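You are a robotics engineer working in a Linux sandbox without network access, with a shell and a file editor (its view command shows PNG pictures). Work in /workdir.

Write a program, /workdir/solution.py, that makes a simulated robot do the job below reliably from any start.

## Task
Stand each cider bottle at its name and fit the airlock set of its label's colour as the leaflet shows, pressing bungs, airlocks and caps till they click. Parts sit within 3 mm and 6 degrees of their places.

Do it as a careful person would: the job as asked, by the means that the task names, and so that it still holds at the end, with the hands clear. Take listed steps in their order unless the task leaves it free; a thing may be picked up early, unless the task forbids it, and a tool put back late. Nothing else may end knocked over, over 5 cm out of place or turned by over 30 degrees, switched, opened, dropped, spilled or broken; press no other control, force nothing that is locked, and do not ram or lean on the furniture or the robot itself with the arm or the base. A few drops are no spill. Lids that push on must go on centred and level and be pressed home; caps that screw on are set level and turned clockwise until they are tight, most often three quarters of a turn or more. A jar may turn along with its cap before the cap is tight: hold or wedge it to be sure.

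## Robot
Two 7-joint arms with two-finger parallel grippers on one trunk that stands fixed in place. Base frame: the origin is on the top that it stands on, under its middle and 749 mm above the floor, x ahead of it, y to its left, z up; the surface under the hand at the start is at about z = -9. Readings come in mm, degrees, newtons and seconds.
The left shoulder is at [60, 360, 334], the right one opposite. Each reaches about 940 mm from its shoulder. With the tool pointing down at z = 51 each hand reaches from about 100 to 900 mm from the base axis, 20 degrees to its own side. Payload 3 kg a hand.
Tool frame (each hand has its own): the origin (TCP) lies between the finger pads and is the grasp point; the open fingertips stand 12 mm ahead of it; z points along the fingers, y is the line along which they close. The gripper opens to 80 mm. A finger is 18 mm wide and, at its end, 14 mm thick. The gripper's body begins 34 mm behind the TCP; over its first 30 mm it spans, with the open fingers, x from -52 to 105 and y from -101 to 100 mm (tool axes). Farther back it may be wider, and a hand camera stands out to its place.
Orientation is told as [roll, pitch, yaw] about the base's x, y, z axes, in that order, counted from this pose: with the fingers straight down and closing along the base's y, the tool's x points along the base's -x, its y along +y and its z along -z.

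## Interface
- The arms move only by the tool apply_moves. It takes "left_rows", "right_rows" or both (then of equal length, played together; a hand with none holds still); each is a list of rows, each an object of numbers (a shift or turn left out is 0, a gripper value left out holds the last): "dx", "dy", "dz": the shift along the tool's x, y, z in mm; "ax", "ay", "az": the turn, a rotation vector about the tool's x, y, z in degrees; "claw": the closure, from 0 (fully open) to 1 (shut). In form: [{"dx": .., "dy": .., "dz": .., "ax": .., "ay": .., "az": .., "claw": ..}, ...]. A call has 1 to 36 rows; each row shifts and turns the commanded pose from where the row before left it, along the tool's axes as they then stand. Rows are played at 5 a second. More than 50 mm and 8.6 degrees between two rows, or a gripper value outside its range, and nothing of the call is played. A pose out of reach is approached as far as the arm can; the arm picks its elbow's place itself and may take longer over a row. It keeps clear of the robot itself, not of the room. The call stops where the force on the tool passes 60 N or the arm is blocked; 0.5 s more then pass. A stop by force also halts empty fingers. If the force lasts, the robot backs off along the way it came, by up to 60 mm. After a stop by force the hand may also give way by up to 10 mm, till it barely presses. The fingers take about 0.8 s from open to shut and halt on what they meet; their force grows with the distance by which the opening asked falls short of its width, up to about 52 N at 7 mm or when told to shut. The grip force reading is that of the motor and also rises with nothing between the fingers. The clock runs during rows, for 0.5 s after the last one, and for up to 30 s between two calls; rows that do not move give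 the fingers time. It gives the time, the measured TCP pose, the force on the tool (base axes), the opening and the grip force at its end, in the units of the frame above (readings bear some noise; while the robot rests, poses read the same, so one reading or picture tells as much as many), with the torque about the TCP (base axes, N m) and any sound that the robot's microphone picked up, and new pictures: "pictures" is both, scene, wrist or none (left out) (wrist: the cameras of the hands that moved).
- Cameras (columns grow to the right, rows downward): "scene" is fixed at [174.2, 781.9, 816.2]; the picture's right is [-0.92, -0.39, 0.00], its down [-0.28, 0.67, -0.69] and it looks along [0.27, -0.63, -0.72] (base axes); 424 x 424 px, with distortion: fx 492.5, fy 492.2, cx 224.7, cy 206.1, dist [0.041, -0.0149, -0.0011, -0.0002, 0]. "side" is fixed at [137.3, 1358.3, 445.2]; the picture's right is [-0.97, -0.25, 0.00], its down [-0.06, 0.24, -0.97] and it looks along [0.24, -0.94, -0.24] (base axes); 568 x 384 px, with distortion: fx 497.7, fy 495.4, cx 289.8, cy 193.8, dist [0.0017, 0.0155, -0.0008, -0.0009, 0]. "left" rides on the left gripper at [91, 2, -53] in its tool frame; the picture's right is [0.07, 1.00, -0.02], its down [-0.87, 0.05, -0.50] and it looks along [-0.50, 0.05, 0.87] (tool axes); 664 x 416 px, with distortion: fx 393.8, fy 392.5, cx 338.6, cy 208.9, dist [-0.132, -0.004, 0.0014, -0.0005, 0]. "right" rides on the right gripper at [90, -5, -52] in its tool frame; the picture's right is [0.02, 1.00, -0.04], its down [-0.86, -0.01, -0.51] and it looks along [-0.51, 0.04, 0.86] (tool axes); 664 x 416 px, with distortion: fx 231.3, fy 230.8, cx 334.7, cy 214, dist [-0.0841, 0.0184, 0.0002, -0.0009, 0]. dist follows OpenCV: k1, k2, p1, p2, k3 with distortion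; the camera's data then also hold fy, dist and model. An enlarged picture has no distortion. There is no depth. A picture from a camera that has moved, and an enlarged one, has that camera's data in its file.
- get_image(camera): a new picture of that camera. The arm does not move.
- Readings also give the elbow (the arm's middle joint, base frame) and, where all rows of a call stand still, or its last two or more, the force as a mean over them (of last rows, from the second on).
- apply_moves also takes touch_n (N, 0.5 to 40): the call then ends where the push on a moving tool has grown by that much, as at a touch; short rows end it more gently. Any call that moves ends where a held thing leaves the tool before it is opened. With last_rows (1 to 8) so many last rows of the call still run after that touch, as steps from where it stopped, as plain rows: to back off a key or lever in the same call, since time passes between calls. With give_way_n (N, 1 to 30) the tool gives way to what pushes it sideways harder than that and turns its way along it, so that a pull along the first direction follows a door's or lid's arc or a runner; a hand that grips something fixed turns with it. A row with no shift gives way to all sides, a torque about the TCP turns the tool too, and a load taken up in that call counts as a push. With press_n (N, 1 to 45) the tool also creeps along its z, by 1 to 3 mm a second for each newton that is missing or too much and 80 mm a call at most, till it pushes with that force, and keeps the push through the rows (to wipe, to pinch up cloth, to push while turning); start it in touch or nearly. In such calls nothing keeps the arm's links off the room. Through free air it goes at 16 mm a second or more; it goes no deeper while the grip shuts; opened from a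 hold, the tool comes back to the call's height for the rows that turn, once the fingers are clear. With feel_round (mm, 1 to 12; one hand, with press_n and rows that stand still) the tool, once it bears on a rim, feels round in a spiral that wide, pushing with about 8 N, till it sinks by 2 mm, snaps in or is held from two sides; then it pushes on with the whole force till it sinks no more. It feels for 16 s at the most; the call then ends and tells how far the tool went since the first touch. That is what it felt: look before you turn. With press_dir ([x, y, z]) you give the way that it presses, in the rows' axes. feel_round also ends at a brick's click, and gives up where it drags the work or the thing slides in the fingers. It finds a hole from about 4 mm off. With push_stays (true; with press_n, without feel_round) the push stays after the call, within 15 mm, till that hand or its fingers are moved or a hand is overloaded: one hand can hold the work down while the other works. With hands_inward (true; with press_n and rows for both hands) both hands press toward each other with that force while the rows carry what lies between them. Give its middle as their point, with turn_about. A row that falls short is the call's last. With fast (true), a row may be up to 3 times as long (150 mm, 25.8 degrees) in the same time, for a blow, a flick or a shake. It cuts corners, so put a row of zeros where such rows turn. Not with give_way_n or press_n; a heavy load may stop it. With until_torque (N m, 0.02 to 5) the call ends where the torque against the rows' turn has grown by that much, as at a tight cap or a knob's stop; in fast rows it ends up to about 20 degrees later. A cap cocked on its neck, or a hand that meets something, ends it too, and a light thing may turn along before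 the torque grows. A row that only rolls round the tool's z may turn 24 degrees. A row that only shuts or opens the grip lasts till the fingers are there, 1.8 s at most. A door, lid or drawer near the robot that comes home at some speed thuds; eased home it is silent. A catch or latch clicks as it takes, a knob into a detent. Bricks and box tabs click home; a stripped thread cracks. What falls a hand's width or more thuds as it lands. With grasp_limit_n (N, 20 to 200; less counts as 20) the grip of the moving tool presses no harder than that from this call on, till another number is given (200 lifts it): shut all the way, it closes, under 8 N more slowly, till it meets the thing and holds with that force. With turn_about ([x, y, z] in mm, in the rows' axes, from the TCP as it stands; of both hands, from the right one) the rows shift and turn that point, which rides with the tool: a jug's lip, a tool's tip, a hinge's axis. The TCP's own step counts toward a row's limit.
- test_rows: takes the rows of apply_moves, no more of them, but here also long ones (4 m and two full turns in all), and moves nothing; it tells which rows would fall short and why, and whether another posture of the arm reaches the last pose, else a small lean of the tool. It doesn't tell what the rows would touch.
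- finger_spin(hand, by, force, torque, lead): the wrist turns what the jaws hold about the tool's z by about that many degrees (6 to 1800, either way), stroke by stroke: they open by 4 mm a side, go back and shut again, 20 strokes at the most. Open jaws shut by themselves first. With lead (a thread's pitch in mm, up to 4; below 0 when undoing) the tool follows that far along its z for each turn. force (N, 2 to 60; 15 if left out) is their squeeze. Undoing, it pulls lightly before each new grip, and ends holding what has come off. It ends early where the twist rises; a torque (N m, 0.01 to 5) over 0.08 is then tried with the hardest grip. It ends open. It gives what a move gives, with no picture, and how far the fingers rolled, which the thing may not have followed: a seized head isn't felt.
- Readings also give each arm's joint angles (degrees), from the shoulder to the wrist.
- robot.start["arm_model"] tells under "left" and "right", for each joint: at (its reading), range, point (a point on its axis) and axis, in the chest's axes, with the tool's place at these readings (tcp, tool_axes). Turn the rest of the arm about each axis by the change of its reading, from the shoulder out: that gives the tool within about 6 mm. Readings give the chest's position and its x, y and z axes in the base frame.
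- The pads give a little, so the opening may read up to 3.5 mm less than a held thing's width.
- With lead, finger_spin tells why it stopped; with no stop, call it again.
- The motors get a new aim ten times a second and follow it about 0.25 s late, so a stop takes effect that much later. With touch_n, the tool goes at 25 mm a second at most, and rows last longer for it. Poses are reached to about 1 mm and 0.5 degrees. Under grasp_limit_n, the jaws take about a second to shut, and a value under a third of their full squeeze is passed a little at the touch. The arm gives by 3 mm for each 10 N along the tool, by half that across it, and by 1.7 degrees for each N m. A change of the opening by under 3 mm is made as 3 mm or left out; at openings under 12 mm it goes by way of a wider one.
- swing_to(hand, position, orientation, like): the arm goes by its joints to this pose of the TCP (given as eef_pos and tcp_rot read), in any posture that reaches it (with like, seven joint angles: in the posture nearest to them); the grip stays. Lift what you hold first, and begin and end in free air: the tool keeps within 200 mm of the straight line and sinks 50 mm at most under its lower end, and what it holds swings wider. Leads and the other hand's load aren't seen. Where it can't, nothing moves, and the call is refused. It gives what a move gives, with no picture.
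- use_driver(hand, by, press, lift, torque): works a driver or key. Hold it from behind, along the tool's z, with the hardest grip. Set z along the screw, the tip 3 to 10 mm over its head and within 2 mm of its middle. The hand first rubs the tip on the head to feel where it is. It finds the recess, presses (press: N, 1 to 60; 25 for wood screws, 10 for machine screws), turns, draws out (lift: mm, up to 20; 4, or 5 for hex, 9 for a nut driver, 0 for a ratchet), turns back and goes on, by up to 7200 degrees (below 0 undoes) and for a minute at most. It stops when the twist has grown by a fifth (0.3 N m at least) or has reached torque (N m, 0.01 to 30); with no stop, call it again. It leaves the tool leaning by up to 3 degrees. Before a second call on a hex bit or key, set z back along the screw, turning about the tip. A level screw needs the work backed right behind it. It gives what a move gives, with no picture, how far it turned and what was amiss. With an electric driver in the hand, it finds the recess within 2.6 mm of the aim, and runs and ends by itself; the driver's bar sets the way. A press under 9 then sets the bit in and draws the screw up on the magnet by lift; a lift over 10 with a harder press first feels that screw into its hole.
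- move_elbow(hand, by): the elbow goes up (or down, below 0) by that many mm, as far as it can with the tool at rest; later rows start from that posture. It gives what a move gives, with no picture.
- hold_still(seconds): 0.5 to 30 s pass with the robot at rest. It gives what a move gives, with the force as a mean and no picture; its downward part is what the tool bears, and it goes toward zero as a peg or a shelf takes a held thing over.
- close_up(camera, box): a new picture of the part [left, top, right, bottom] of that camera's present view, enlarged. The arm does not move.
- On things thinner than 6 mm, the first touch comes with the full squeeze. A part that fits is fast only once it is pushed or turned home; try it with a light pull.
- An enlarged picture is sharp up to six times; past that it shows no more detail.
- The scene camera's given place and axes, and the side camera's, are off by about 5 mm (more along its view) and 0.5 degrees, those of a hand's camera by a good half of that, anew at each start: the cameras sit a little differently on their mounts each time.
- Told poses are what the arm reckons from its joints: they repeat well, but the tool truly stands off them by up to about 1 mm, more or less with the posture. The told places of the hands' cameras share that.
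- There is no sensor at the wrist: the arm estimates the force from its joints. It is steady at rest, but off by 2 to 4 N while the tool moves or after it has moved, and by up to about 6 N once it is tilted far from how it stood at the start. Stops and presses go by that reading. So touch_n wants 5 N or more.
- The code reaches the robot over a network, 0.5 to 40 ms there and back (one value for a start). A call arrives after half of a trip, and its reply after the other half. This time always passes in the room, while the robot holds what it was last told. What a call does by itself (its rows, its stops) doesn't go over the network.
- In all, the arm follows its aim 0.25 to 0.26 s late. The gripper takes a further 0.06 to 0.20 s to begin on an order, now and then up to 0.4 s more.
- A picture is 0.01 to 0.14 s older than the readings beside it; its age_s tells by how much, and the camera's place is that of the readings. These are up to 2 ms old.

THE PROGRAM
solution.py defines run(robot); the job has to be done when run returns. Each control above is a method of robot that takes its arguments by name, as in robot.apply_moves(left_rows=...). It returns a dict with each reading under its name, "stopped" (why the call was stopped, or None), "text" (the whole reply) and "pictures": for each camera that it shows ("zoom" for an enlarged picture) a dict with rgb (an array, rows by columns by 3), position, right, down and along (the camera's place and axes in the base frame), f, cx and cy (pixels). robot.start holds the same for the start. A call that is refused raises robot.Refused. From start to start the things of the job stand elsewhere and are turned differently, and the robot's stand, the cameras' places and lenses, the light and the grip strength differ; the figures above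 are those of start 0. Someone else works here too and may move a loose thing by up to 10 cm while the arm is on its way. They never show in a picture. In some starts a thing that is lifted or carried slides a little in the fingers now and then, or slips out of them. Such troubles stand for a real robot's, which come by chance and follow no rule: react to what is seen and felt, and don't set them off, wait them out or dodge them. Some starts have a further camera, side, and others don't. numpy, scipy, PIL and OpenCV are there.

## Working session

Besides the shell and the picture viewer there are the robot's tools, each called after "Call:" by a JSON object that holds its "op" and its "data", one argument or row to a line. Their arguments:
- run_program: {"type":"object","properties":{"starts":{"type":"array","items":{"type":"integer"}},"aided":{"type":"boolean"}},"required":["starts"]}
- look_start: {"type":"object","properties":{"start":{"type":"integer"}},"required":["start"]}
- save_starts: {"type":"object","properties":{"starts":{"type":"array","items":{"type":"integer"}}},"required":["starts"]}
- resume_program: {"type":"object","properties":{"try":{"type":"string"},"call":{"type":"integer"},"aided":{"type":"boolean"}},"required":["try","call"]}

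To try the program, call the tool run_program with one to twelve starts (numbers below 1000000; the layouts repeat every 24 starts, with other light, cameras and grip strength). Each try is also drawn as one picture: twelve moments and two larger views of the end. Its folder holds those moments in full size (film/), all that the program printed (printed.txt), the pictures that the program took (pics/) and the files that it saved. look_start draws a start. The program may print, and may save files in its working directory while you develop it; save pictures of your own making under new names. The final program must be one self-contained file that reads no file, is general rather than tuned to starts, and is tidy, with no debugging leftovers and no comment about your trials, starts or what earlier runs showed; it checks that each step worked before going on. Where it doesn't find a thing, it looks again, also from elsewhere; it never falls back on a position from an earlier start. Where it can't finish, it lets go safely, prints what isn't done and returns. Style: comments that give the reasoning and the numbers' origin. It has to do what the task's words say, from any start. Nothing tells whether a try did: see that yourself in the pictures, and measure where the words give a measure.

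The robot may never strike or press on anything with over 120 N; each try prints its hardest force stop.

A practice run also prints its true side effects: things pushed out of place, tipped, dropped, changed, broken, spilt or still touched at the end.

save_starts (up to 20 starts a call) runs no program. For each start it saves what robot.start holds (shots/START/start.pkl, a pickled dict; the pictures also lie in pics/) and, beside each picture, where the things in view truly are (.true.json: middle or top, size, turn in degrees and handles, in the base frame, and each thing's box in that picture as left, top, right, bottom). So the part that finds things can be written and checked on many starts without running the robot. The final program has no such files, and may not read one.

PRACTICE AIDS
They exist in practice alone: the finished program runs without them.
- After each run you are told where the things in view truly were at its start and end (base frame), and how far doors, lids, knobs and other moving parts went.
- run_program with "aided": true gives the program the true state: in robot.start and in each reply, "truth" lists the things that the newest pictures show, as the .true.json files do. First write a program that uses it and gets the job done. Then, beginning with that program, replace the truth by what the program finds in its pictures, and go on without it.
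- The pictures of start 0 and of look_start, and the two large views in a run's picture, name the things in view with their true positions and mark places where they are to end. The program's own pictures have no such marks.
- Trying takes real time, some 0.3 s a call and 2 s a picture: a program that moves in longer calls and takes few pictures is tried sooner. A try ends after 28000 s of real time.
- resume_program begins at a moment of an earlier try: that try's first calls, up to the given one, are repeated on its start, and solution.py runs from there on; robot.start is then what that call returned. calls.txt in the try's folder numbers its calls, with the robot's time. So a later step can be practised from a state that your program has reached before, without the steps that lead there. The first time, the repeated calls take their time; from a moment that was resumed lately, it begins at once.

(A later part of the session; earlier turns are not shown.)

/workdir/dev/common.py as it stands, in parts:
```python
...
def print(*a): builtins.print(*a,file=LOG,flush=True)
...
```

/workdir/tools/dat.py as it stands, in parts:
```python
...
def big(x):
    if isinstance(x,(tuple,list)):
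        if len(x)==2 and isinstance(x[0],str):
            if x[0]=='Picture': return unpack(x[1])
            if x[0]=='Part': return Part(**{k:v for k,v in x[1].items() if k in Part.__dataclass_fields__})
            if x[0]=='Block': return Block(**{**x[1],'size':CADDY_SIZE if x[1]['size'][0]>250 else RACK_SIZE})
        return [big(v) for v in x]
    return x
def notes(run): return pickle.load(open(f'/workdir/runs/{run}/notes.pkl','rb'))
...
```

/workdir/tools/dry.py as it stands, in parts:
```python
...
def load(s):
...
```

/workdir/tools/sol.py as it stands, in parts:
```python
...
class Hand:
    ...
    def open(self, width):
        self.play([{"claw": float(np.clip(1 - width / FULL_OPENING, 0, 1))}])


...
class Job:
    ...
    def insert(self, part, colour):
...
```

```bash
cd /workdir && cat src/80_job.py
```

```text
# ---------------------------------------------------------------------------------------------
# The job
# ---------------------------------------------------------------------------------------------

STEPS = ("bottle", "bung", "airlock", "bell", "cap")  # in the leaflet's order
GRIP_FORCES = {"bottle": 200, "bung": 25, "airlock": 30, "bell": 20, "cap": 20}  # rubber and thin plastic give
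PUSH_OPENINGS = {"bung": 0, "airlock": 16, "cap": 0}  # what clicks; the tips have to straddle the open cup
PATIENCE = 10  # setbacks with one part before it is given up


class Job:
    def __init__(self, robot):
        self.room = Room()
        self.hands = left, right = Hand("left", robot, self.room), Hand("right", robot, self.room)
        left.other, right.other = right, left
        self.setbacks = (Trouble, robot.Refused)
        self.wells = {}
        self.stacks = {colour: [] for colour in COLOURS}
        self.station = None  # the last one that a hand was sent to
        self.misses = 0  # of the seat, with the present grip

    # ----- knowing where things are

    def look_round(self):
        """Map the table, calibrate both cameras on the caddy, find the parts and read the names."""
        room = self.room
        room.parts, room.caddy, room.rack = [], None, None
        for hand in self.hands:
            hand.rise(420 - hand.place[2])  # above what has not been seen yet
            hand.open(0)
            hand.camera_error = np.zeros(6)
        points, views = survey(self.hands)
        room.map_table(points)
        room.caddy, _ = find_block(room, [picture for _, picture in views], CADDY_SIZE, 0.97)
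        room.map_clutter(points)
        near = [(number, picture) for number in (1, 0) for picture in calibration_views(self.hands[number], room.caddy)]
        far = [view for view in views if nearest_views([view[1]], room.caddy.top)]
        room.caddy, errors, agreement = calibrate(room.caddy, near + far)
        note("calibrated", (room.caddy, errors, near), room.caddy, errors, round(agreement, 2), len(near))
        if agreement < 0.4:
            raise Trouble("the caddy cannot be made out")
        room.table = room.caddy.at(-CADDY_SIZE * UP)[2]
        for hand, error in zip(self.hands, errors):
            hand.camera_error = error
        views, near = ([picture.corrected(errors[number]) for number, picture in some] for some in (views, near))
        room.rack, agreement = find_block(room, views, RACK_SIZE, room.caddy.scale)
        note("rack", None, room.rack, round(agreement, 2))
        found = {}
        for kinds in (("bottle",), PUSH_OPENINGS, ("bell",)):  # large ones first, so that none is taken for a small one
            wanted = [Part(kind, "white" if kind == "bell" else colour, room.caddy.top, UP, room.caddy.scale)
                      for kind in kinds for colour in COLOURS]
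            room.parts += wanted
            found |= find_parts(room, views, wanted, WORKPLACE, 0.15)
        note("found", room.parts, [round(float(found.get(part, 0)), 2) for part in room.parts])
        room.map_clutter(points)
        for part in room.parts:
            if found.get(part, 0) < 0.45:  # most come out at 0.6 or more: look at the others from nearer
                with suppress(*self.setbacks):
                    self.search(part)
        self.wells = read_names(self.hands, room.caddy, near)

    def search(self, part):
        """Look for a part: from three sides round where it was last seen, then all over the table."""
        part.state = "missing"
        last = np.append(part.middle[:2], self.room.table)
        elsewhere = level_grid([(130, -520), (650, 520)], 260, self.room.table).reshape(-1, 3)
        elsewhere = sorted(elsewhere, key=lambda spot: np.linalg.norm(spot - last))
        pictures = []
        for number, spot in enumerate(3 * [last] + elsewhere):
            ways = offsets((330, 420), (22, 36), 180 + 120 * number + np.arange(-60, 61, 30))
            with suppress(Trouble):
                pictures.append(look_from(self.hands, spot, ways).look(spot + np.outer((-160, 160), X + Y)))
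                corners = spot[:2] + [[-200], [200]]
                found = find_parts(self.room, pictures[-3:], [part], corners, LEAST_CONTRAST[part.kind])
                note("search", (pictures[-1], part), str(part), list(found.values()), part.middle, part.axis)
                if found:
                    return
        raise Trouble(f"the {part} is nowhere to be seen")

    def sight(self, hand, part):
        """Measure a resting part from close by; gives whether it is there."""
        picture = hand.look(part.surroundings(12)).without(hand.loads)
        pose = best_match([part], [picture], 9)[1] if part.state == "loose" else part
        pose, agreement = fit_part(pose, [picture], np.diag([3, 3, 0.4]), 5 * UP[None])
        score = contrast(pose, [picture])[0]
        note("measure", (picture, part, pose), str(part), pose.middle - part.middle, round(score, 2), round(agreement, 2))
        # The bare table gives up to 0.15 in both. A clear part over another has no contrast to speak of.
        there = agreement > 0.35 and (score > 0.25 or (part.state == "fitted" and part.kind in PAINTED))
        if there:
            part.foot, part.axis = pose.foot, pose.axis
        return there

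    def sight_below(self, hand, part):
        """Sight while hovering. With the camera right over the fingers they are in the way, so the hand draws back."""
        place, back = hand.place, hand.place - 45 * hand.axes[:, 2]
        if hand.axes[2, 0] < 0.55 or hand.travel_gaps(hand.arm.follow(hand.posture[None], back, hand.axes))[0] < 10:
            return self.sight(hand, part)
        hand.move(back)
        hand.rest()
        there = self.sight(hand, part)
        hand.move(place)
        return there

    def inspect(self, part, colour):
        """Look at a fitted part from other sides; if it is not there, it has to be found and fitted anew."""
        for azimuth in (90, -90):
            ways = offsets((170, 240), (20, 35), self.room.caddy.yaw + azimuth + np.arange(-60, 61, 30))
            if self.sight(look_from(self.hands, part.top, ways, self.stacks[colour]), part):
                return
        for lost in self.stacks[colour][STEPS.index(part.kind):]:
            lost.state, lost.home = "missing", False
            self.stacks[colour].remove(lost)
        raise Trouble(f"the {part} is not at its seat")

    def sight_caddy(self, hand):
        """Follow the caddy if it has been nudged. One view is less exact than the calibration, hence the 1.5 mm."""
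        fitted = [part for stack in self.stacks.values() for part in stack]
        picture = hand.look().without(hand.loads + fitted)
        caddy, agreement = fit_block(self.room.caddy, [picture], (5, 3, 2))
        note("caddy", (picture, caddy), caddy.top - self.room.caddy.top, round(agreement, 2))
        if agreement > 0.6 and np.linalg.norm(caddy.top - self.room.caddy.top) > 1.5:
            self.move_caddy(caddy)

    def search_caddy(self):
        """Look from both sides for where the caddy stands now, up to 10 cm from where it was."""
        old, pictures = self.room.caddy, []
        for azimuth in (90, -90):
            ways = offsets((420, 480), (10, 25), old.yaw + azimuth + np.arange(-60, 61, 30))
            pictures.append(look_from(self.hands, old.top, ways, self.room.things).look())
        caddy, agreement = fit_block(old, pictures, (10, 6, 4, 3))
        note("search caddy", (pictures[0], caddy), caddy.top - old.top, round(agreement, 2))
        if agreement < 0.4:
            shifts = level_grid([(-100, -100), (100, 100)], 20).reshape(-1, 3)
            caddy, agreement = max((fit_block(replace(old, top=old.top + shift), pictures, (18, 12, 8, 5, 3))
                                    for shift in shifts), key=lambda fit: fit[1])
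        if agreement > 0.4:
            self.move_caddy(caddy)

    def move_caddy(self, caddy):
        for part in self.room.parts:
            if part.state == "fitted":
                part.foot = self.room.caddy.take_along(caddy, part.foot)
        self.room.caddy = caddy

    def sight_load(self, hand):
        """Measure how the part lies in the fingers; it may have slid down or swung about the jaws' line."""
        squash = Y * max(1 - (hand.opening + 0.7) / grip_width(hand.load), 0) * (hand.load.kind != "bottle")
        expected = replace(hand.load, squash=squash).carried(hand.place, hand.axes)
        picture = hand.look(expected.surroundings(12))

        def fit(slide, swing):
            rotation = turn(hand.axes[:, 1], swing)
            start = expected.carried(hand.place - rotation @ hand.place - slide * UP, rotation)
            return fit_part(start, [picture], np.diag([1.5, 0.6, 2]) @ hand.axes.T, 3 * hand.axes[None, :, 1])

        pose, agreement = fit(0, 0.0)
        if agreement < 0.6:
            pose, agreement = max((fit(slide, swing) for slide in (0, 6, 12) for swing in np.arange(-24.0, 25, 8)),
                                  key=lambda match: match[1])
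        note("load", (picture, expected, pose, hand.place, hand.axes, hand.opening), str(pose), (pose.middle - expected.middle) @ hand.axes, round(angle_between(pose.axis, expected.axis), 1), round(agreement, 2))
        if agreement > 0.5:
            hand.load = pose.seen_from(hand.place, hand.axes)

    def support(self, colour):
        """The part that takes the next one; None while that is the caddy."""
        return next((part for part in self.stacks[colour][::-1] if part.kind != "bell"), None)

    def seat(self, part, colour):
        """The part as it is to end up."""
        below = self.support(colour)
        mouth = below.top if below else self.room.caddy.at(self.wells[colour] * WELL_PITCH * X)
        return replace(part, foot=mouth - SUNK[part.kind] * part.scale * UP, axis=UP)

    def release_pose(self, part, colour):
        """Where the hand lets the part go: at its seat, but the fingers cannot follow a bell into the cup."""
        seat = self.seat(part, colour)
        if part.kind == "bell":
            seat.foot = seat.foot + UP * ((SUNK["bell"] + GRIP_DEPTHS["bell"]) * part.scale - part.length + 2)
        return seat

    # ----- handling

    def hover(self, station):
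        if station.cost == np.inf:
            raise Trouble("the hand has no room there")
        self.station, hand = station, station.hand
        hand.other.park()
        if not hand.load:
            hand.open(station.opening)
        hand.swing(station.posture)
        hand.rest()
        return hand

    def take(self, station):
        hand, part = self.hover(station), station.part
        if not self.sight_below(hand, part):
            part.state = "missing"
            raise Trouble(f"the {part} is not where it was")
        place, axes = pose_for(part, station.held, station.axes)
        place = off_table(place, axes, self.room)
        hand.move(place + HOVER * UP, axes)
        touched = hand.move(place, axes, step=8, touch_n=12)
        if np.linalg.norm(hand.place - place) > 3:
            part.state = "missing" if touched else "loose"
            raise Trouble(f"the hand did not get down to the {part}")
        hand.play([{"claw": 1}], grasp_limit_n=GRIP_FORCES[part.kind])
        load = part.seen_from(hand.place, hand.axes)
        hand.load = replace(load, foot=np.where(Y, station.held.foot, load.foot),  # centred by the jaws
                            axis=unit(np.where(Y, station.held.axis, load.axis)))
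        part.state, self.misses = "held", 0
        hand.rise(HOVER)

    def carry(self, pose, skip):
        """Hover with the load over this pose. If it has slid, the hand needs another station."""
        hand = self.station.hand
        for _ in range(3):
            self.hover(find_station(hand, pose, hand.load, skip))
            self.sight_load(hand)
            if np.linalg.norm(hand.load.foot - self.station.held.foot) < 6:
                break
        return hand

    def let_go(self, hand, pose, state):
        part, opening = self.room.held, grip_width(hand.load) + 11
        part.foot, part.axis, part.state, hand.load = pose.foot, pose.axis, state, None
        hand.open(opening)
        hand.rise(HOVER)

    def set_down(self, pose):
        hand = self.carry(pose, [])
        place, axes = pose_for(pose, hand.load, self.station.axes)
        hand.move(place + 15 * UP, axes, step=10)
        hand.move(place - 3 * UP, axes, step=2, touch_n=6)
        self.let_go(hand, pose, "loose")

    def put_aside(self):
        """Set down what is held at a free spot: as it would rest, or failing that as it hangs."""
        hand, part = self.station.hand, self.room.held
        hanging, = hand.loads
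        lowest = min(hanging.spheres()[0], key=lambda point: point[2]) - 2 * UP
        poses = [(pose, 0) for pose in waiting_poses(self.room, part)]
        poses += [(hanging.carried(spot - lowest, np.eye(3)), AWKWARD) for spot in free_spots(self.room, part)]
        if not poses:
            raise Trouble(f"there is no free spot for the {part}")
        self.set_down(min(poses, key=lambda pair: find_station(hand, pair[0], hand.load, []).cost + pair[1])[0])

    def fetch(self, part, colour):
        for _ in range(4):
            station, stopover = plan_fetch(self.hands, part, self.release_pose(part, colour), self.stacks[colour])
            note("plan", None, str(station.part), station.hand.name, round(station.cost, 1), round(np.degrees(np.arcsin(-station.held.axis[0]))), stopover and stopover.middle)
            self.take(station)
            if not stopover:
                return
            self.set_down(stopover)
        raise Trouble(f"no grip on the {part} suits its seat")

    def insert(self, part, colour):
        self.misses += 1
        hand, support = self.carry(self.release_pose(part, colour), self.stacks[colour]), self.support(colour)
        if not support:
            self.sight_caddy(hand)  # the bottle may hide it; the touch below tells in any case
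        elif not self.sight_below(hand, support):
            raise Trouble(f"the {support} is not seen where it was")
        place, axes = pose_for(self.release_pose(part, colour), hand.load, self.station.axes)
        hand.heard = ""
        hand.move(place + (min(SUNK[part.kind], 24) + 6) * UP, axes, step=8, touch_n=12)
        touched = hand.move(place - 7 * UP * (part.kind != "bell"), axes, step=3, touch_n=8)
        note("touch", None, hand.place - place)
        # In its seat a part is stopped up to 3 mm short of home; on a rim, 8 mm or more.
        if hand.place[2] > place[2] + 5:
            hand.play([{}] * 5, press_n=10, feel_round=4, press_dir=(-UP @ hand.axes).tolist())
            note("FELT", None, hand.place - place)
        part.home = "snap" in hand.heard and part.kind in PUSH_OPENINGS
        if not part.home and (hand.place[2] > place[2] + 5 or not (touched or part.kind == "bell")):
            raise Trouble(f"the {part} did not find its seat")
        seat = self.seat(part, colour)
        self.stacks[colour].append(part)
        self.let_go(hand, seat, "fitted")
        if part.kind not in PUSH_OPENINGS:
            hand.rest()
            part.home = self.sight(hand, part)
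        note("done", None, str(part), "home" if part.home else "-")

    def press_home(self, part, colour):
        """Press on the part's top with the fingertips until it clicks."""
        stations = [(find_station(hand, part, held, self.stacks[colour], PUSH_OPENINGS[part.kind]), cost)
                    for held, cost in pushes(part) for hand in self.hands]
        station, _ = min(stations, key=lambda pair: pair[0].cost + pair[1] + (pair[0].hand is not self.station.hand))
        hand = self.hover(station)
        if not self.sight_below(hand, part):
            self.inspect(part, colour)
            self.hover(station)
        place, axes = pose_for(part, station.held, station.axes)
        hand.heard = ""
        hand.move(place + 14 * UP, axes, step=10, touch_n=12)
        hand.move(place - 5 * UP, axes, step=3, touch_n=8)
        note("top touch", None, hand.place - place)
        part.home = hand.press()
        hand.rise(HOVER)
        if not part.home:
            raise Trouble(f"the {part} did not click")

    # ----- the course of the work

    def due(self):
        """The parts of the earliest step that is still open, each with the colour of its bottle."""
        tasks = []
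        # The middle one first: the outer ones can still be reached from the caddy's ends.
        for colour in sorted(COLOURS, key=lambda colour: abs(self.wells[colour])):
            stack = self.stacks[colour]
            parts = [part for part in stack if not part.home] or [
                part for part in self.room.parts
                if STEPS.index(part.kind) == len(stack) and part.colour in (colour, "white") and part.state != "fitted"]
            tasks += [(part, colour) for part in parts if part.setbacks < PATIENCE]
        step = min((part.kind for part, _ in tasks), key=STEPS.index, default=None)
        return [(part, colour) for part, colour in tasks if part.kind == step]

    def choose(self, tasks):
        """What has been begun, else the first that is easy: taking that one away may make room for the others."""
        for part, colour in tasks:
            if part.state != "loose":
                return part, colour
        for part, colour in tasks:
            takes = ways_to_take(self.hands, part, final_grips, [])
            if best_take(takes, self.release_pose(part, colour), self.stacks[colour]).cost < 0.8 * AWKWARD:
                return part, colour
        return min(tasks, key=lambda task: task[0].setbacks)

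    def advance(self, part, colour):
        """Bring the part home, from whatever state it and the hands are in."""
        if self.room.held and (self.room.held is not part or self.misses >= 2):
            self.put_aside()
            self.search_caddy()
            if self.support(colour):
                self.inspect(self.support(colour), colour)
        for lost in self.room.parts:  # a part whose place is not known could be knocked over
            if lost.state == "missing" and (lost is part or not lost.setbacks):
                lost.setbacks += 2
                self.search(lost)
                lost.setbacks -= 2
        if part.state == "loose":
            self.fetch(part, colour)
        if part.state == "held":
            self.insert(part, colour)
        if not part.home and part.kind in PUSH_OPENINGS:
            self.press_home(part, colour)
        elif not part.home:
            self.inspect(part, colour)
            part.home = True

    def back_off(self):
        """After a setback: note a lost load, get the hand into free air, and shun the station that failed."""
        if self.station:
            hand = self.station.hand
            hand.letdowns.append((self.station.place, self.station.axes))
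            with suppress(*self.setbacks):
                hand.rest()
            if np.linalg.norm(hand.place - self.station.place) < HOVER:
                with suppress(*self.setbacks):
                    hand.rise(self.station.place[2] + HOVER - hand.place[2])

    def work(self):
        for _ in range(3):
            try:
                self.look_round()
                break
            except self.setbacks as setback:
                print(f"Looking round: {setback}.")
        while self.wells and (tasks := self.due()):
            part, colour = self.choose(tasks)
            try:
                self.advance(part, colour)
            except self.setbacks as setback:
                print(f"Setback with the {part}: {setback}.")
                part.setbacks += 1
                self.back_off()

    def stand_clear(self):
        """Let go of what is held, take both hands away and tell what is left undone."""
        for _ in range(3):
            if self.room.held:
                self.back_off()
                with suppress(*self.setbacks):
                    self.put_aside()
        for hand in 2 * self.hands:
            with suppress(*self.setbacks):
                hand.park()
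        for colour, stack in self.stacks.items():
            undone = STEPS[sum(part.home for part in stack):]
            print(f"{CIDERS[colour].title()}: " + (f"not done: {', '.join(undone)}." if undone else "done."))


def run(robot):
    job = Job(robot)
    try:
        job.work()
    finally:
        job.stand_clear()
```

```bash
cd /workdir && cat dev/common.py dev/log.py dev/restore.py dev/exp3.py tools/build.py tools/show.py tools/recon.py tools/sm.py
```

```text
import pickle,time,builtins,os
LOG=open('log.txt','w')
def print(*a): builtins.print(*a,file=LOG,flush=True)
np.set_printoptions(precision=1,suppress=True,linewidth=200)
def pack(p):
    d=dict(p.__dict__);d['rgb']=cv2.imencode('.png',d['rgb'])[1];d['hidden']=cv2.imencode('.png',d['hidden'].astype(np.uint8))[1];return d
COL={'apple':'green','pear':'yellow','cherry':'red'}
def truth_parts(th,s):
    parts=[]
    for t in th:
        n=t['name'];w=n.split()
        if n.endswith('cider bottle'): kind,col='bottle',COL[w[0]]
        elif w[-1] in('bung','cap','airlock'): kind,col=w[-1],w[0]
        elif w[-1]=='bell': kind,col='bell','white'
        else: continue
        ax=turn(UP,t['yaw'])@turn(Y,-t.get('tilt',0))@UP
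        p=Part(kind,col,np.zeros(3),ax,s);p.foot=np.array(t['centre'])-ax*p.length/2;parts.append(p)
    return parts
NOTES=[];STATE={'n':0,'truth':[]}
def small(x):
    if isinstance(x,Picture): return ('Picture',pack(x))
    if isinstance(x,Part): return ('Part',dict(x.__dict__))
    if isinstance(x,Block): return ('Block',dict(x.__dict__))
    if isinstance(x,(tuple,list)): return [small(v) for v in x]
    return x
def note(tag,data,*text):
    extra=''
    if tag in('measure','load') and STATE['truth']:
        p=data[2];c=[q for q in truth_parts(STATE['truth'],p.scale) if str(q)==str(p)]
        if c:
            q=min(c,key=lambda q:np.linalg.norm(q.middle-p.middle));extra=f'| err {p.middle-q.middle} prior {data[1].middle-q.middle} tilt {angle_between(q.axis,UP)-angle_between(data[1].axis,UP):.0f}'
    print(f'#{len(NOTES)}',tag,*text,extra);NOTES.append((tag,small(data),STATE['truth']))
class Spy:
    def __init__(s,robot): s._r=robot;s.start=robot.start;s.Refused=robot.Refused
    def __getattr__(s,c):
        def f(**k):
            try: r=getattr(s._r,c)(**k);STATE['n']+=1
            except s.Refused as e:
                print('  REFUSED',STATE['n'],c,str(e)[:60],np.round(k.get('position',0)));raise
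            if 'truth' in r: STATE['truth']=r['truth']
            if c=='apply_moves' or r.get('stopped') or r.get('heard'):
                h=k.get('hand') or ('left' if 'left_rows' in k else 'right')
                st=(r.get('stopped') or '').replace('; the commanded pose is now the measured one','').replace('the force on the tool changed by as much as was asked','TOUCH').split('; the commanded')[0]
                print('   ',STATE['n'],c[:5],h[0],r['t'],np.array(r[h+'_eef_pos']),'F',np.array(r[h+'_force']),'w',r[h+'_width'],st,r.get('heard',''),r['text'][:400] if 'feel_round' in k else '')
            return r
        return f
_survey=survey
def survey(hands):
    points,views=_survey(hands);note('survey',(points[::2].astype(np.float16),views));return points,views
_run=run
def run(robot):
    STATE['truth']=robot.start.get('truth',[]);note('start',None)
    try: _run(Spy(robot))
    finally: pickle.dump(NOTES,open('notes.pkl','wb'));print('cpu',time.process_time())
def unpack(d):
    d=dict(d);d['rgb']=cv2.imdecode(d['rgb'],1);d['hidden']=cv2.imdecode(d['hidden'],0)>0;return Picture(**d)
def big(x):
    if isinstance(x,(tuple,list)):
        if len(x)==2 and isinstance(x[0],str):
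            if x[0]=='Picture': return unpack(x[1])
            if x[0]=='Part': return Part(**{k:v for k,v in x[1].items() if k in Part.__dataclass_fields__})
            if x[0]=='Block': return Block(**{**x[1],'size':CADDY_SIZE if x[1]['size'][0]>250 else RACK_SIZE})
        return [big(v) for v in x]
    return x
def restore(robot,src):
    fresh='pictures' in robot.start and 'left' in robot.start['pictures']
    if not fresh: robot.start["pictures"]={n:robot.get_image(camera=n)["pictures"][n] for n in("left","right")}
    J=Job(robot);room=J.room
    if fresh:
        for h in J.hands: h.rise(420-h.place[2])
    N=pickle.load(open(f'/workdir/runs/{src}/notes.pkl','rb'));d={t:x for t,x,tr in N[::-1]}
    points,views=big(d['survey']);points=points.astype(float);caddy,errors,near=big(d['calibrated'])
    room.map_table(points);room.caddy=caddy;room.table=caddy.at(-CADDY_SIZE*UP)[2]
    room.rack,ag=find_block(room,[p.corrected(errors[n]) for n,p in views],RACK_SIZE,caddy.scale)
    room.parts=big(d['found']);room.map_clutter(points)
    for h,e in zip(J.hands,errors): h.camera_error=e
    return J
def _run(robot):
    c=[t for t in robot.start['truth'] if 'caddy' in t['name']][0]['centre']
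    src={336:'020_start0',394:'020_start7',222:'020_start19'}[int(round(c[0]))]
    J=restore(robot,src);room=J.room
    def shoot(p,tag):
        az0=np.degrees(np.arctan2(p.axis[1],p.axis[0])) if p.lying else 0
        for az in (0,180,90):
            try:
                h=look_from(J.hands,p.middle,offsets((220,320),(35,50),az0+az+np.arange(-30,31,15)),[p])
                note(tag,(h.look(p.surroundings(12)),p),str(p),az)
            except Trouble as e: print('T',e)
    col={'020_start0':'green','020_start7':'yellow','020_start19':'red'}[src]
    for kind in('bell','bung','cap'):
        p=min([p for p in room.parts if p.kind==kind and p.colour in(col,'white')],key=lambda p:-p.foot[0])
        shoot(p,'upright')
        for tilt,end in zip({'bell':(65,160),'bung':(60,145),'cap':(90,135)}[kind],(90,180)):
          try:
            takes=ways_to_take(J.hands,p,table_grips,[])
            st,pose=min(((best_take(takes,q,[]),q) for sp in free_spots(room,p)[:2] for q in resting_poses(p,sp+6*UP,[tilt],8)),key=lambda x:x[0].cost)
            note('plan',None,str(p),st.hand.name,round(st.cost,1),st.held.axis.round(2),pose.middle)
            J.take(st);J.set_down(pose);robot.hold_still(seconds=3);robot.get_image(camera='scene')
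            tr=truth_parts(STATE['truth'],p.scale);st.hand.look();tr+=truth_parts(STATE['truth'],p.scale)
            q=min([q for q in tr if str(q)==str(p)],key=lambda q:np.linalg.norm(q.middle-p.middle));p.foot,p.axis=q.foot,q.axis;print('T now',q.middle,q.axis.round(2).tolist())
            shoot(p,f'tilt{end}')
          except Exception as e: print('Setback x: ',repr(e));J.back_off();break
import glob,sys
s=''.join(open(f).read() for f in sorted(glob.glob('/workdir/src/*.py')))
s=s.rstrip('\n')+'\n'
open('/workdir/tools/sol.py','w').write(s)
for f in sys.argv[1:]: s+='\n\n'+open(f).read()
open('/workdir/solution.py','w').write(s)
compile(s,'solution.py','exec')
import sys;sys.path.insert(0,'/workdir/tools')
from dat import *
ims=[];N=None
for a in sys.argv[1:]:
    if 'start' in a: run=a;N=notes(run);continue
    tag,d,tr=N[int(a)];d=big(d);pic=d[0];T=[t for t in d[1:3] if isinstance(t,(Part,Block))][-1:]
    im=pic.rgb[:,:,::-1].copy();im[pic.hidden]=im[pic.hidden]*(1,.8,.8)
    for t in T:
        P=t.outline(pic.position)[0];P=P[pic.depth(P)>20]
        for u in pic.project(P): cv2.circle(im,(int(u[0]*4),int(u[1]*4)),5,(255,0,255),-1,cv2.LINE_AA,2)
    ims.append(label(im,f'{run[4:]} {a} {tag}'))
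sheet(ims,3,size=(500,400))
import sys;sys.path.insert(0,'/workdir/tools')
from dat import *
class Rb: pass
def recon(run):
    N=notes(run);r=Rb();r.start=pickle.load(open('shots/0/start.pkl','rb'))
    d={t:(x,tr) for t,x,tr in N[::-1]}
    points,views=big(d['survey'][0]);points=points.astype(float);caddy,errors,near=big(d['calibrated'][0])
    room=Room();room.map_table(points);room.caddy=caddy;room.table=caddy.at(-CADDY_SIZE*UP)[2]
    views=[p.corrected(errors[n]) for n,p in views]
    room.rack,ag=find_block(room,views,RACK_SIZE,caddy.scale)
    room.parts=big(d['found'][0]);room.map_clutter(points)
    L=Hand('left',r,room);R=Hand('right',r,room);L.other=R;R.other=L;L.posture=L.parked;R.posture=R.parked
    return room,L,R,views,N
def plot(room,k=0.7):
    H=int(900*k);W=int(1500*k);im=np.full((H,W,3),230,np.uint8);f=lambda p:(int((750-p[1])*k),int((850-p[0])*k))
    h=(room.clutter==0).sum(2)*10
    for i,j in zip(*np.nonzero(h)):
        p=room.LOW[:2]+np.array([i,j])*10;cv2.rectangle(im,f(p),f(p+10),[int(v) for v in cv2.applyColorMap(np.uint8([[min(255,h[i,j]*.7)]]),cv2.COLORMAP_TURBO)[0,0]],-1)
    for b in(room.caddy,room.rack): cv2.polylines(im,[np.array([f(b.at(b.size*(x,y,0)/2)) for x,y in((1,1),(1,-1),(-1,-1),(-1,1))])],True,(0,60,120),2)
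    for y in(360,-360): cv2.circle(im,f((60,y)),int(92*k),(0,0,0),1)
    C={'red':(0,0,255),'green':(0,160,0),'yellow':(0,190,220),'white':(120,120,120)}
    for p in room.parts:
        for t in np.linspace(0.5,p.length-.5,12): cv2.circle(im,f(p.foot+t*p.axis),int(p.radius_at(t)*k),C[p.colour],-1)
    return im
if __name__=='__main__':
    sheet([label(plot(recon(r)[0],0.5),r) for r in sys.argv[1:]],2)
import re,sys,os,numpy as np
def vec(s): return np.array(s.split(),float)
for r in sys.argv[1:]:
    r=os.path.basename(r);out=[];head=r[4:];t=open(f'/workdir/runs/{r}/log.txt').read()
    m=re.search(r'scale=np.float64\(([\d.]{5})[^#]*?\]\] ([\d.]+) (\d+)',t)
    if m: head+=f' s{m[1]} cal{m[2]}/{m[3]}'
    ref=0;done=0;cpu=0
    for l in t.splitlines():
        w=l.split()
        if not w: continue
        tag=w[1] if len(w)>1 and l[0]=='#' else ''
        if tag=='rack': head+=f' rack{w[-1]}'
        elif tag=='found': head+=f' min{min(eval(l[l.index("["):]))}'
        elif tag=='plan' and (float(w[5])>14 or w[7]!='None'): out.append(f'{w[2][0]}-{w[3]} {w[4][0]}{w[5]}/{w[6]}'+'*'*(w[7]!='None'))
        elif tag in('load','measure'):
            v=re.findall(r'\[(.*?)\]',l);a,b=l.split(']')[1].split()[:2]
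            if len(v)==3 and float(b)>.35:
                e,p=vec(v[1]),vec(v[2])
                if np.hypot(*e[:2])>2.3 or abs(e[2])>3 or (tag=='load' and (np.linalg.norm(p)>3.5 or float(a)>5 or float(b)<.55)): out.append(f'{w[0]} {tag[:4]} {w[2][0]}-{w[3]} {a} {b} err{e.round().astype(int)} pr{p.round().astype(int)} t{w[-1]}')
            elif tag=='load' and (np.linalg.norm(vec(v[0]))>3.5 or float(a)>5 or float(b)<.55): out.append(f'{w[0]} load {w[2][0]}-{w[3]} {vec(v[0]).round()} {a} {b}')
        elif tag in('search','examine','FELT','aside'): out.append(w[0]+' '+tag+('-' if '[] ' in l else ' '+re.sub(r'(\.\d\d)\d+',r'\1',' '.join(w[2:]))[:75]))
        elif w[0] in('Setback','Looking'): out.append('!'+l.split(': ',1)[1][:60].replace('the ',''))
        elif 'not done' in l: out.append(l.upper())
        elif l.endswith(': done.'): done+=1
        elif w[0]=='REFUSED': ref+=1
        elif w[0]=='cpu': cpu=float(w[1])
        elif re.search('blocked|thud|left the|passed|crack',l): out.append(re.sub(r'F \[.*?\]','',' '.join(w))[:100].replace('the ',''))
    res=[]
    for o in out:
        k=re.sub(r'^#\d+ ','',o)
        if any(k==x[0] for x in res[-3:]): [x for x in res[-3:] if x[0]==k][0][2]+=1
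        else: res.append([k,o,1])
    print('==',head,f'DONE{done} ref{ref} cpu{cpu:.0f}:',re.sub(r'\s+',' ',' | '.join(o+(f' x{n}' if n>1 else '') for _,o,n in res)).replace('[ ','[')[:int(os.environ.get('W',900))])
```

```bash
cd /workdir && grep -n "pushes" src/* solution.py runs/020_start0/*.py 2>/dev/null; ls runs/020_start0; cat tools/dat.py tools/dry.py tools/lg.sh; grep -v "^    " runs/022_start0/log.txt | cut -c1-220; grep -v "^    " runs/022_start19/log.txt | cut -c1-220
```

```text
src/80_job.py:288:                    for held, cost in pushes(part) for hand in self.hands]
solution.py:1832:                    for held, cost in pushes(part) for hand in self.hands]
runs/020_start0/solution.py:1400:def pushes(part):
runs/020_start0/solution.py:1799:                    for held, cost in pushes(part) for hand in self.hands]
calls.txt
film
film.png
log.txt
notes.pkl
pics
printed.txt
solution.py
import sys,pickle,time;sys.path.insert(0,'/workdir/tools')
from sol import *
def unpack(d):
    d=dict(d);d['rgb']=cv2.imdecode(d['rgb'],1);d['hidden']=cv2.imdecode(d['hidden'],0)>0;return Picture(**d)
COL={'apple':'green','pear':'yellow','cherry':'red'}
def truth_things(th):
    parts=[];caddy=None;other=[]
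    C=[t for t in th if 'caddy' in t['name']][0];s=C['size'][0]/300
    caddy=Block(CADDY_SIZE,np.array(C['centre'])+16*s*UP,C['yaw'],s)
    for t in th:
        n=t['name'];w=n.split()
        if n.endswith('cider bottle'): kind,col='bottle',COL[w[0]]
        elif w[-1] in('bung','cap','airlock'): kind,col=w[-1],w[0]
        elif w[-1]=='bell': kind,col='bell','white'
        else:
            if 'caddy' not in n: other.append(t)
            continue
        ax=turn(UP,t['yaw'])@turn(Y,-t.get('tilt',0))@UP
        p=Part(kind,col,np.zeros(3),ax,s,'loose');p.foot=np.array(t['centre'])-ax*p.length/2;parts.append(p)
    return caddy,parts,other
def hmap(P,cell=5):
    H=np.full((1100//cell,1700//cell),-99.)
    i=((1000-P[:,0])/cell).astype(int);j=((850-P[:,1])/cell).astype(int);k=(i>=0)&(i<H.shape[0])&(j>=0)&(j<H.shape[1])&(P[:,2]>-60)
    np.maximum.at(H,(i[k],j[k]),P[k,2]);im=cv2.applyColorMap(np.clip((H+30)/400*255,0,255).astype(np.uint8),cv2.COLORMAP_TURBO);im[H<-90]=0;return im
def draw(pic,things,k=1,col=(255,0,255),im=None,**kw):
    if im is None: im=cv2.resize(pic.rgb[:,:,::-1],None,fx=k,fy=k,interpolation=cv2.INTER_CUBIC if k>1 else cv2.INTER_AREA)
    for t in things:
        P=t.outline(pic.position,**kw)[0];P=P[pic.depth(P)>20]
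        for u in (pic.project(P)+.5)*k-.5:
            if 0<=u[0]<im.shape[1]-1 and 0<=u[1]<im.shape[0]-1: im[int(round(u[1])),int(round(u[0]))]=col
    return im
def sheet(ims,n,out='view/a.png',size=None):
    if size: ims=[cv2.resize(i,None,fx=min(size[0]/i.shape[1],size[1]/i.shape[0]),fy=min(size[0]/i.shape[1],size[1]/i.shape[0]),interpolation=cv2.INTER_AREA) for i in ims]
    h=max(i.shape[0] for i in ims);w=max(i.shape[1] for i in ims);R=(len(ims)+n-1)//n
    M=np.zeros((R*h,n*w,3),np.uint8)
    for i,im in enumerate(ims): M[i//n*h:i//n*h+im.shape[0],i%n*w:i%n*w+im.shape[1]]=im
    cv2.imwrite(out,M)
def big(x):
    if isinstance(x,(tuple,list)):
        if len(x)==2 and isinstance(x[0],str):
            if x[0]=='Picture': return unpack(x[1])
            if x[0]=='Part': return Part(**{k:v for k,v in x[1].items() if k in Part.__dataclass_fields__})
            if x[0]=='Block': return Block(**{**x[1],'size':CADDY_SIZE if x[1]['size'][0]>250 else RACK_SIZE})
        return [big(v) for v in x]
    return x
def notes(run): return pickle.load(open(f'/workdir/runs/{run}/notes.pkl','rb'))
def label(im,t): im=np.ascontiguousarray(im);cv2.putText(im,t,(4,22),0,0.8,(255,0,255),2);return im
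np.set_printoptions(precision=2,suppress=True,linewidth=200)
import sys;sys.path.insert(0,'tools')
from dat import *
import json,glob
class Rb: pass
def load(s):
    r=Rb();r.start=pickle.load(open(f'shots/{s}/start.pkl','rb'));th={}
    for f in glob.glob(f'shots/{s}/pics/*.true.json'):
        d=json.load(open(f));d=d if isinstance(d,list) else d.get('things',d)
        for t in d: th[(t['name'],tuple(t.get('centre',())))]=t
    room=Room();room.unseen=[];room.caddy,room.parts,other=truth_things(list(th.values()));room.table=room.caddy.top[2]-32*room.caddy.scale
    room.tabletop=np.ones((185,313),bool)
    for t in other:
        if 'rack' in t['name'] or 'holder' in t['name']: room.rack=Block(RACK_SIZE,np.array(t['centre'])+15*room.caddy.scale*UP,t['yaw'],room.caddy.scale)
    L=Hand('left',r,room);R=Hand('right',r,room);L.other=R;R.other=L
    return room,L,R,other
if __name__=='__main__':
  for s in map(int,sys.argv[1:]):
    room,L,R,other=load(s);C=room.caddy;k=C.scale;t=time.time();res=[];stack={i:[] for i in range(3)}
    for kind,z in(('bottle',4),('bung',140),('airlock',146),('bell',206),('cap',220)):
        for i,col in ((1,'yellow'),(0,'green'),(2,'red')):
            ps=[p for p in room.parts if p.kind==kind and p.state=='loose' and (p.colour==col or kind=='bell')]
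            if not ps: res.append('--');continue
            p=ps[0];g=replace(p,foot=C.at(((i-1)*100,0,z-32)),axis=UP)
            try:
                st,so=plan_fetch((L,R),p,g,stack[i]);res.append(f'{st.hand.name[0]}{st.cost:.0f}/{np.degrees(np.arcsin(-st.held.axis[0])):.0f}'+'*'*bool(so)+'N'*(st.part is not p))
            except Trouble:
                res.append('INF');print('  ',s,p,p.middle.round(),p.axis,'goal',g.foot.round(),len(ways_to_take((L,R),p,table_grips,[])),len(ways_to_take((L,R),g,final_grips,[p]+stack[i])))
            p.foot,p.axis,p.state=g.foot-(30*UP if kind=='bell' else 0),UP,'fitted';stack[i].append(p)
    print(s,f'{time.time()-t:.0f}s',' '.join(res))
#!/bin/bash
sed -e 's/np.float64(\([^)]*\))/\1/g; s/array(\(\[[^]]*\]\))/\1/g; s/  */ /g; s/\[ /[/g; s/\. / /g; s/\.\]/]/g; s/\.,/,/g; s/stopped in row/row/; s/ (\(left\|right\) hand):/:/' runs/$1/log.txt
#0 start 
#1 upright white bell 0 
#2 upright white bell 180 
#3 upright white bell 90 
#4 plan white bell left 2.0 [-0.3  0.  -0.9] [480. 120.  14.] 
#5 measure white bell [0.4 0.3 0. ] 0.65 1.0 | err [ 0.4  0.3 -0.1] prior [ 0.   0.  -0.1] tilt 0
#6 load white bell [ 1.1 -0.2 -2. ] 0.8 0.85 | err [-0.1 -0.   2.1] prior [-0.8  0.2 -0.1] tilt -0
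T now [478. 124.   2.] [-0.0, 1.0, 0.0]
#7 tilt90 white bell 0 
#8 tilt90 white bell 180 
#9 tilt90 white bell 90 
#10 plan white bell left 5.3 [0.7 0.  0.7] [480.  120.   16.4] 
#11 measure white bell [-6.8  5.2  0. ] 0.4 0.34 | err [-6.8  5.2  0. ] prior [0. 0. 0.] tilt 0
Setback x:  Trouble('the white bell is not where it was')
#12 upright green bung 0 
#13 upright green bung 180 
#14 upright green bung 90 
#15 plan green bung right 2.3 [-0.2  0.  -1. ] [480.  120.   10.8] 
#16 measure green bung [-0.4 -0.5  0.1] 0.98 0.98 | err [-1.4 -0.5  0. ] prior [-1.   0.  -0.1] tilt 0
#17 load green bung [ 0.9  0.4 -0.5] 0.1 0.92 | err [-0.1  0.7  0.9] prior [-0.2  0.2 -0.1] tilt -0
T now [500.  34.   3.] [0.81, -0.47, 0.36]
#18 tilt90 green bung 0 
#19 tilt90 green bung 180 
#20 tilt90 green bung 90 
Setback x:  AttributeError("'NoneType' object has no attribute 'name'")
#21 upright green cap 0 
#22 upright green cap 180 
#23 upright green cap 90 
Setback x:  AttributeError("'NoneType' object has no attribute 'name'")
cpu 11.849904876
#0 start 
#1 upright white bell 0 
#2 upright white bell 180 
#3 upright white bell 90 
#4 plan white bell left 3.5 [-0.3  0.  -0.9] [440.  120.   16.5] 
#5 measure white bell [-0.3 -1.2  0.1] 0.6 0.99 | err [ 0.7 -0.2  0.5] prior [1.  1.  0.4] tilt 0
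#6 load white bell [ 0.3  0.7 -0.7] 0.3 1.0 | err [-0.4  0.8 -0. ] prior [-0.   0.1 -0.8] tilt 0
T now [441. 125.   5.] [-0.72, 0.69, 0.02]
#7 tilt90 white bell 0 
#8 tilt90 white bell 180 
#9 tilt90 white bell 90 
#10 plan white bell right 4.5 [-1.   0.   0.3] [440.  120.   18.9] 
#11 measure white bell [-3.1 11.9  0. ] 0.36 0.26 | err [-3.1 11.9  0. ] prior [0. 0. 0.] tilt 0
Setback x:  Trouble('the white bell is not where it was')
#12 upright red bung 0 
#13 upright red bung 180 
#14 upright red bung 90 
#15 plan red bung left 2.1 [-0.2  0.  -1. ] [440.  120.   13.4] 
#16 measure red bung [-0.8  0.4  0.1] 0.98 0.98 | err [-1.8  0.4 -0.4] prior [-1.   0.  -0.5] tilt 0
#17 load red bung [ 0.3  0.2 -0.4] 1.0 0.99 | err [-0.3  0.6 -0.3] prior [-0.2  0.4 -0.7] tilt -0
T now [452. 118.   6.] [-0.45, 0.82, 0.36]
#18 tilt90 red bung 0 
#19 tilt90 red bung 180 
#20 tilt90 red bung 90 
Setback x:  AttributeError("'NoneType' object has no attribute 'name'")
#21 upright red cap 0 
#22 upright red cap 180 
#23 upright red cap 90 
Setback x:  AttributeError("'NoneType' object has no attribute 'name'")
cpu 9.913087496
```

```bash
cd /workdir && sed -n 1400,1410p runs/020_start0/solution.py; python3 tools/show.py 022_start0 1 7 8 9 11 18 022_start19 7 8 11
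```

```text
def pushes(part):
    """The ways of setting the fingertips' lowest edge on the part's top: (the part in the tool's frame, a cost)."""
    for axis, cost in slanted(part, (0, 15, 30, 45)):
        yield replace(part, foot=PAD_MIDDLE - np.sign(axis) * PAD_HALF - axis * part.length, axis=axis), cost


def grip_width(held):
    middle = (PAD_MIDDLE - held.foot) @ held.axis
    return 2 * held.radius_at(middle + np.linspace(-8, 8, 9)).max()
```

View /workdir/view/a.png

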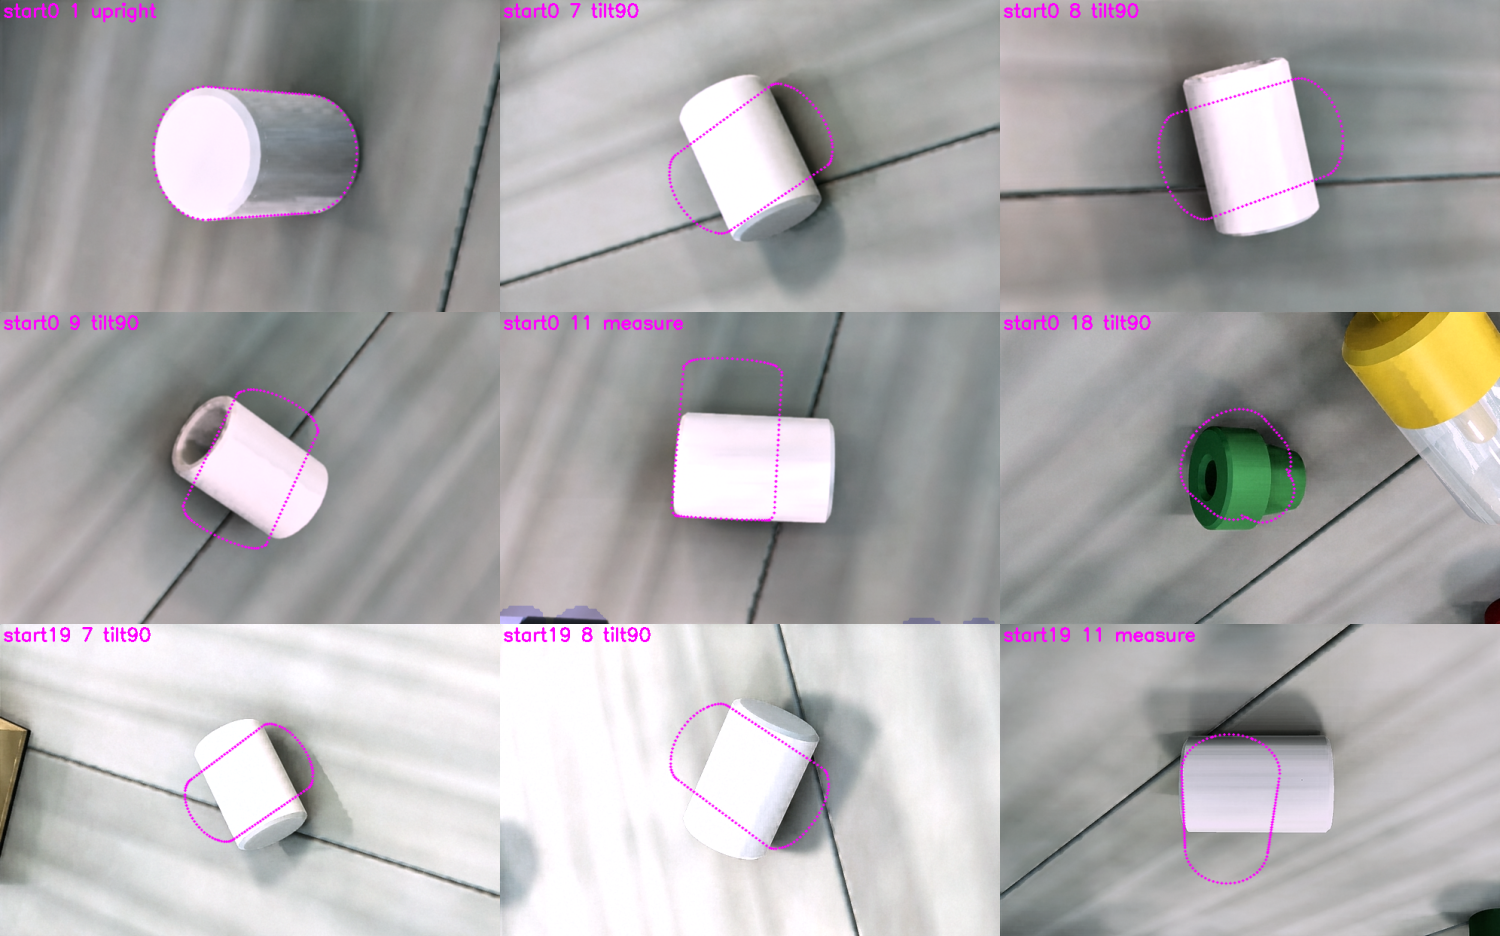

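```bash
cd /workdir && cat > /tmp/st.py <<'E'
import sys;sys.path.insert(0,'tools')
from dat import *
import glob,re,json,collections
S=collections.defaultdict(list)
for r in sorted(glob.glob('runs/020_*')):
    N=notes(r[5:])
    for l in open(r+'/log.txt'):
        w=l.split()
        if len(w)>2 and w[1] in('measure','load'):
            a,b=l.split(']')[1].split()[:2];d=N[int(w[0][1:])][1];p=big(d[1])
            S[w[1],w[3],p.state+'L'*bool(p.lying)].append((float(b),float(a)))
for k in sorted(S):
    v=np.array(S[k]);print(k,len(v),'agr',np.sort(v[:,0])[:9],np.median(v[:,0]),'con',np.sort(v[v[:,0]>.35,1])[:4])
T=collections.Counter()
for s in glob.glob('shots/*'):
    th={}
    for f in glob.glob(f'{s}/pics/*.true.json'):
        d=json.load(open(f));d=d if isinstance(d,list) else d.get('things',d)
        for t in d: th[(t['name'],tuple(t.get('centre',())))]=t
    for t in th.values(): T[t['name'].split()[-1],round(t.get('tilt',0),-1)]+=1
print(len(glob.glob('shots/*')),T)
E
python3 /tmp/st.py
```

```text
('load', 'airlock', 'loose') 26 agr [0.63 0.67 0.68 0.71 0.73 0.76 0.76 0.77 0.82] 0.845 con [0.  0.  0.1 0.1]
('load', 'airlock', 'looseL') 6 agr [0.67 0.75 0.81 0.82 0.83 0.92] 0.815 con [0.1 0.1 0.3 0.4]
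('load', 'bell', 'loose') 24 agr [0.64 0.66 0.7  0.8  0.9  0.91 0.92 0.93 0.93] 0.96 con [0.  0.1 0.1 0.1]
('load', 'bottle', 'loose') 29 agr [0.71 0.72 0.73 0.73 0.75 0.75 0.76 0.76 0.77] 0.8 con [0. 0. 0. 0.]
('load', 'bung', 'loose') 29 agr [0.83 0.88 0.89 0.9  0.91 0.94 0.94 0.94 0.96] 0.97 con [0.  0.  0.1 0.1]
('load', 'cap', 'loose') 27 agr [0.82 0.89 0.92 0.94 0.95 0.96 0.97 0.97 0.98] 1.0 con [0.  0.  0.  0.1]
('measure', 'airlock', 'fitted') 55 agr [0.   0.   0.56 0.57 0.71 0.72 0.72 0.72 0.72] 0.83 con [0.02 0.1  0.26 0.3 ]
('measure', 'airlock', 'loose') 4 agr [0.75 0.81 0.82 0.93] 0.815 con [0.41 0.45 0.45 0.5 ]
('measure', 'airlock', 'looseL') 35 agr [0.03 0.08 0.13 0.14 0.14 0.15 0.35 0.54 0.84] 0.89 con [0.31 0.65 0.92 0.92]
('measure', 'bell', 'fitted') 24 agr [0.78 0.81 0.81 0.81 0.82 0.82 0.88 0.9  0.9 ] 0.93 con [0.39 0.42 0.5  0.53]
('measure', 'bell', 'loose') 25 agr [0.97 0.98 0.99 0.99 0.99 0.99 0.99 0.99 1.  ] 1.0 con [0.22 0.34 0.51 0.59]
('measure', 'bottle', 'fitted') 58 agr [0.6  0.61 0.66 0.72 0.72 0.73 0.74 0.75 0.75] 0.84 con [-0.34 -0.26 -0.16 -0.09]
('measure', 'bottle', 'loose') 41 agr [0.2  0.2  0.25 0.25 0.26 0.28 0.3  0.36 0.37] 0.78 con [-0.    0.48  0.49  0.49]
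('measure', 'bung', 'fitted') 36 agr [0.   0.   0.98 0.99 1.   1.   1.   1.   1.  ] 1.0 con [0.9  0.92 0.93 0.93]
('measure', 'bung', 'loose') 29 agr [0.95 0.95 0.96 0.96 0.96 0.97 0.97 0.97 0.97] 0.98 con [0.95 0.98 0.98 0.98]
('measure', 'cap', 'fitted') 20 agr [0.97 0.97 0.99 1.   1.   1.   1.   1.   1.  ] 1.0 con [0.64 0.84 0.85 0.85]
('measure', 'cap', 'loose') 30 agr [0.95 0.95 0.95 0.96 0.96 0.97 0.97 0.99 0.99] 0.99 con [0.55 0.79 0.83 0.87]
23 Counter({('bottle', 0): 69, ('bell', 0): 69, ('bung', 0): 69, ('cap', 0): 69, ('airlock', 90): 59, ('caddy', 0): 23, ('airlock', 0): 10})
```

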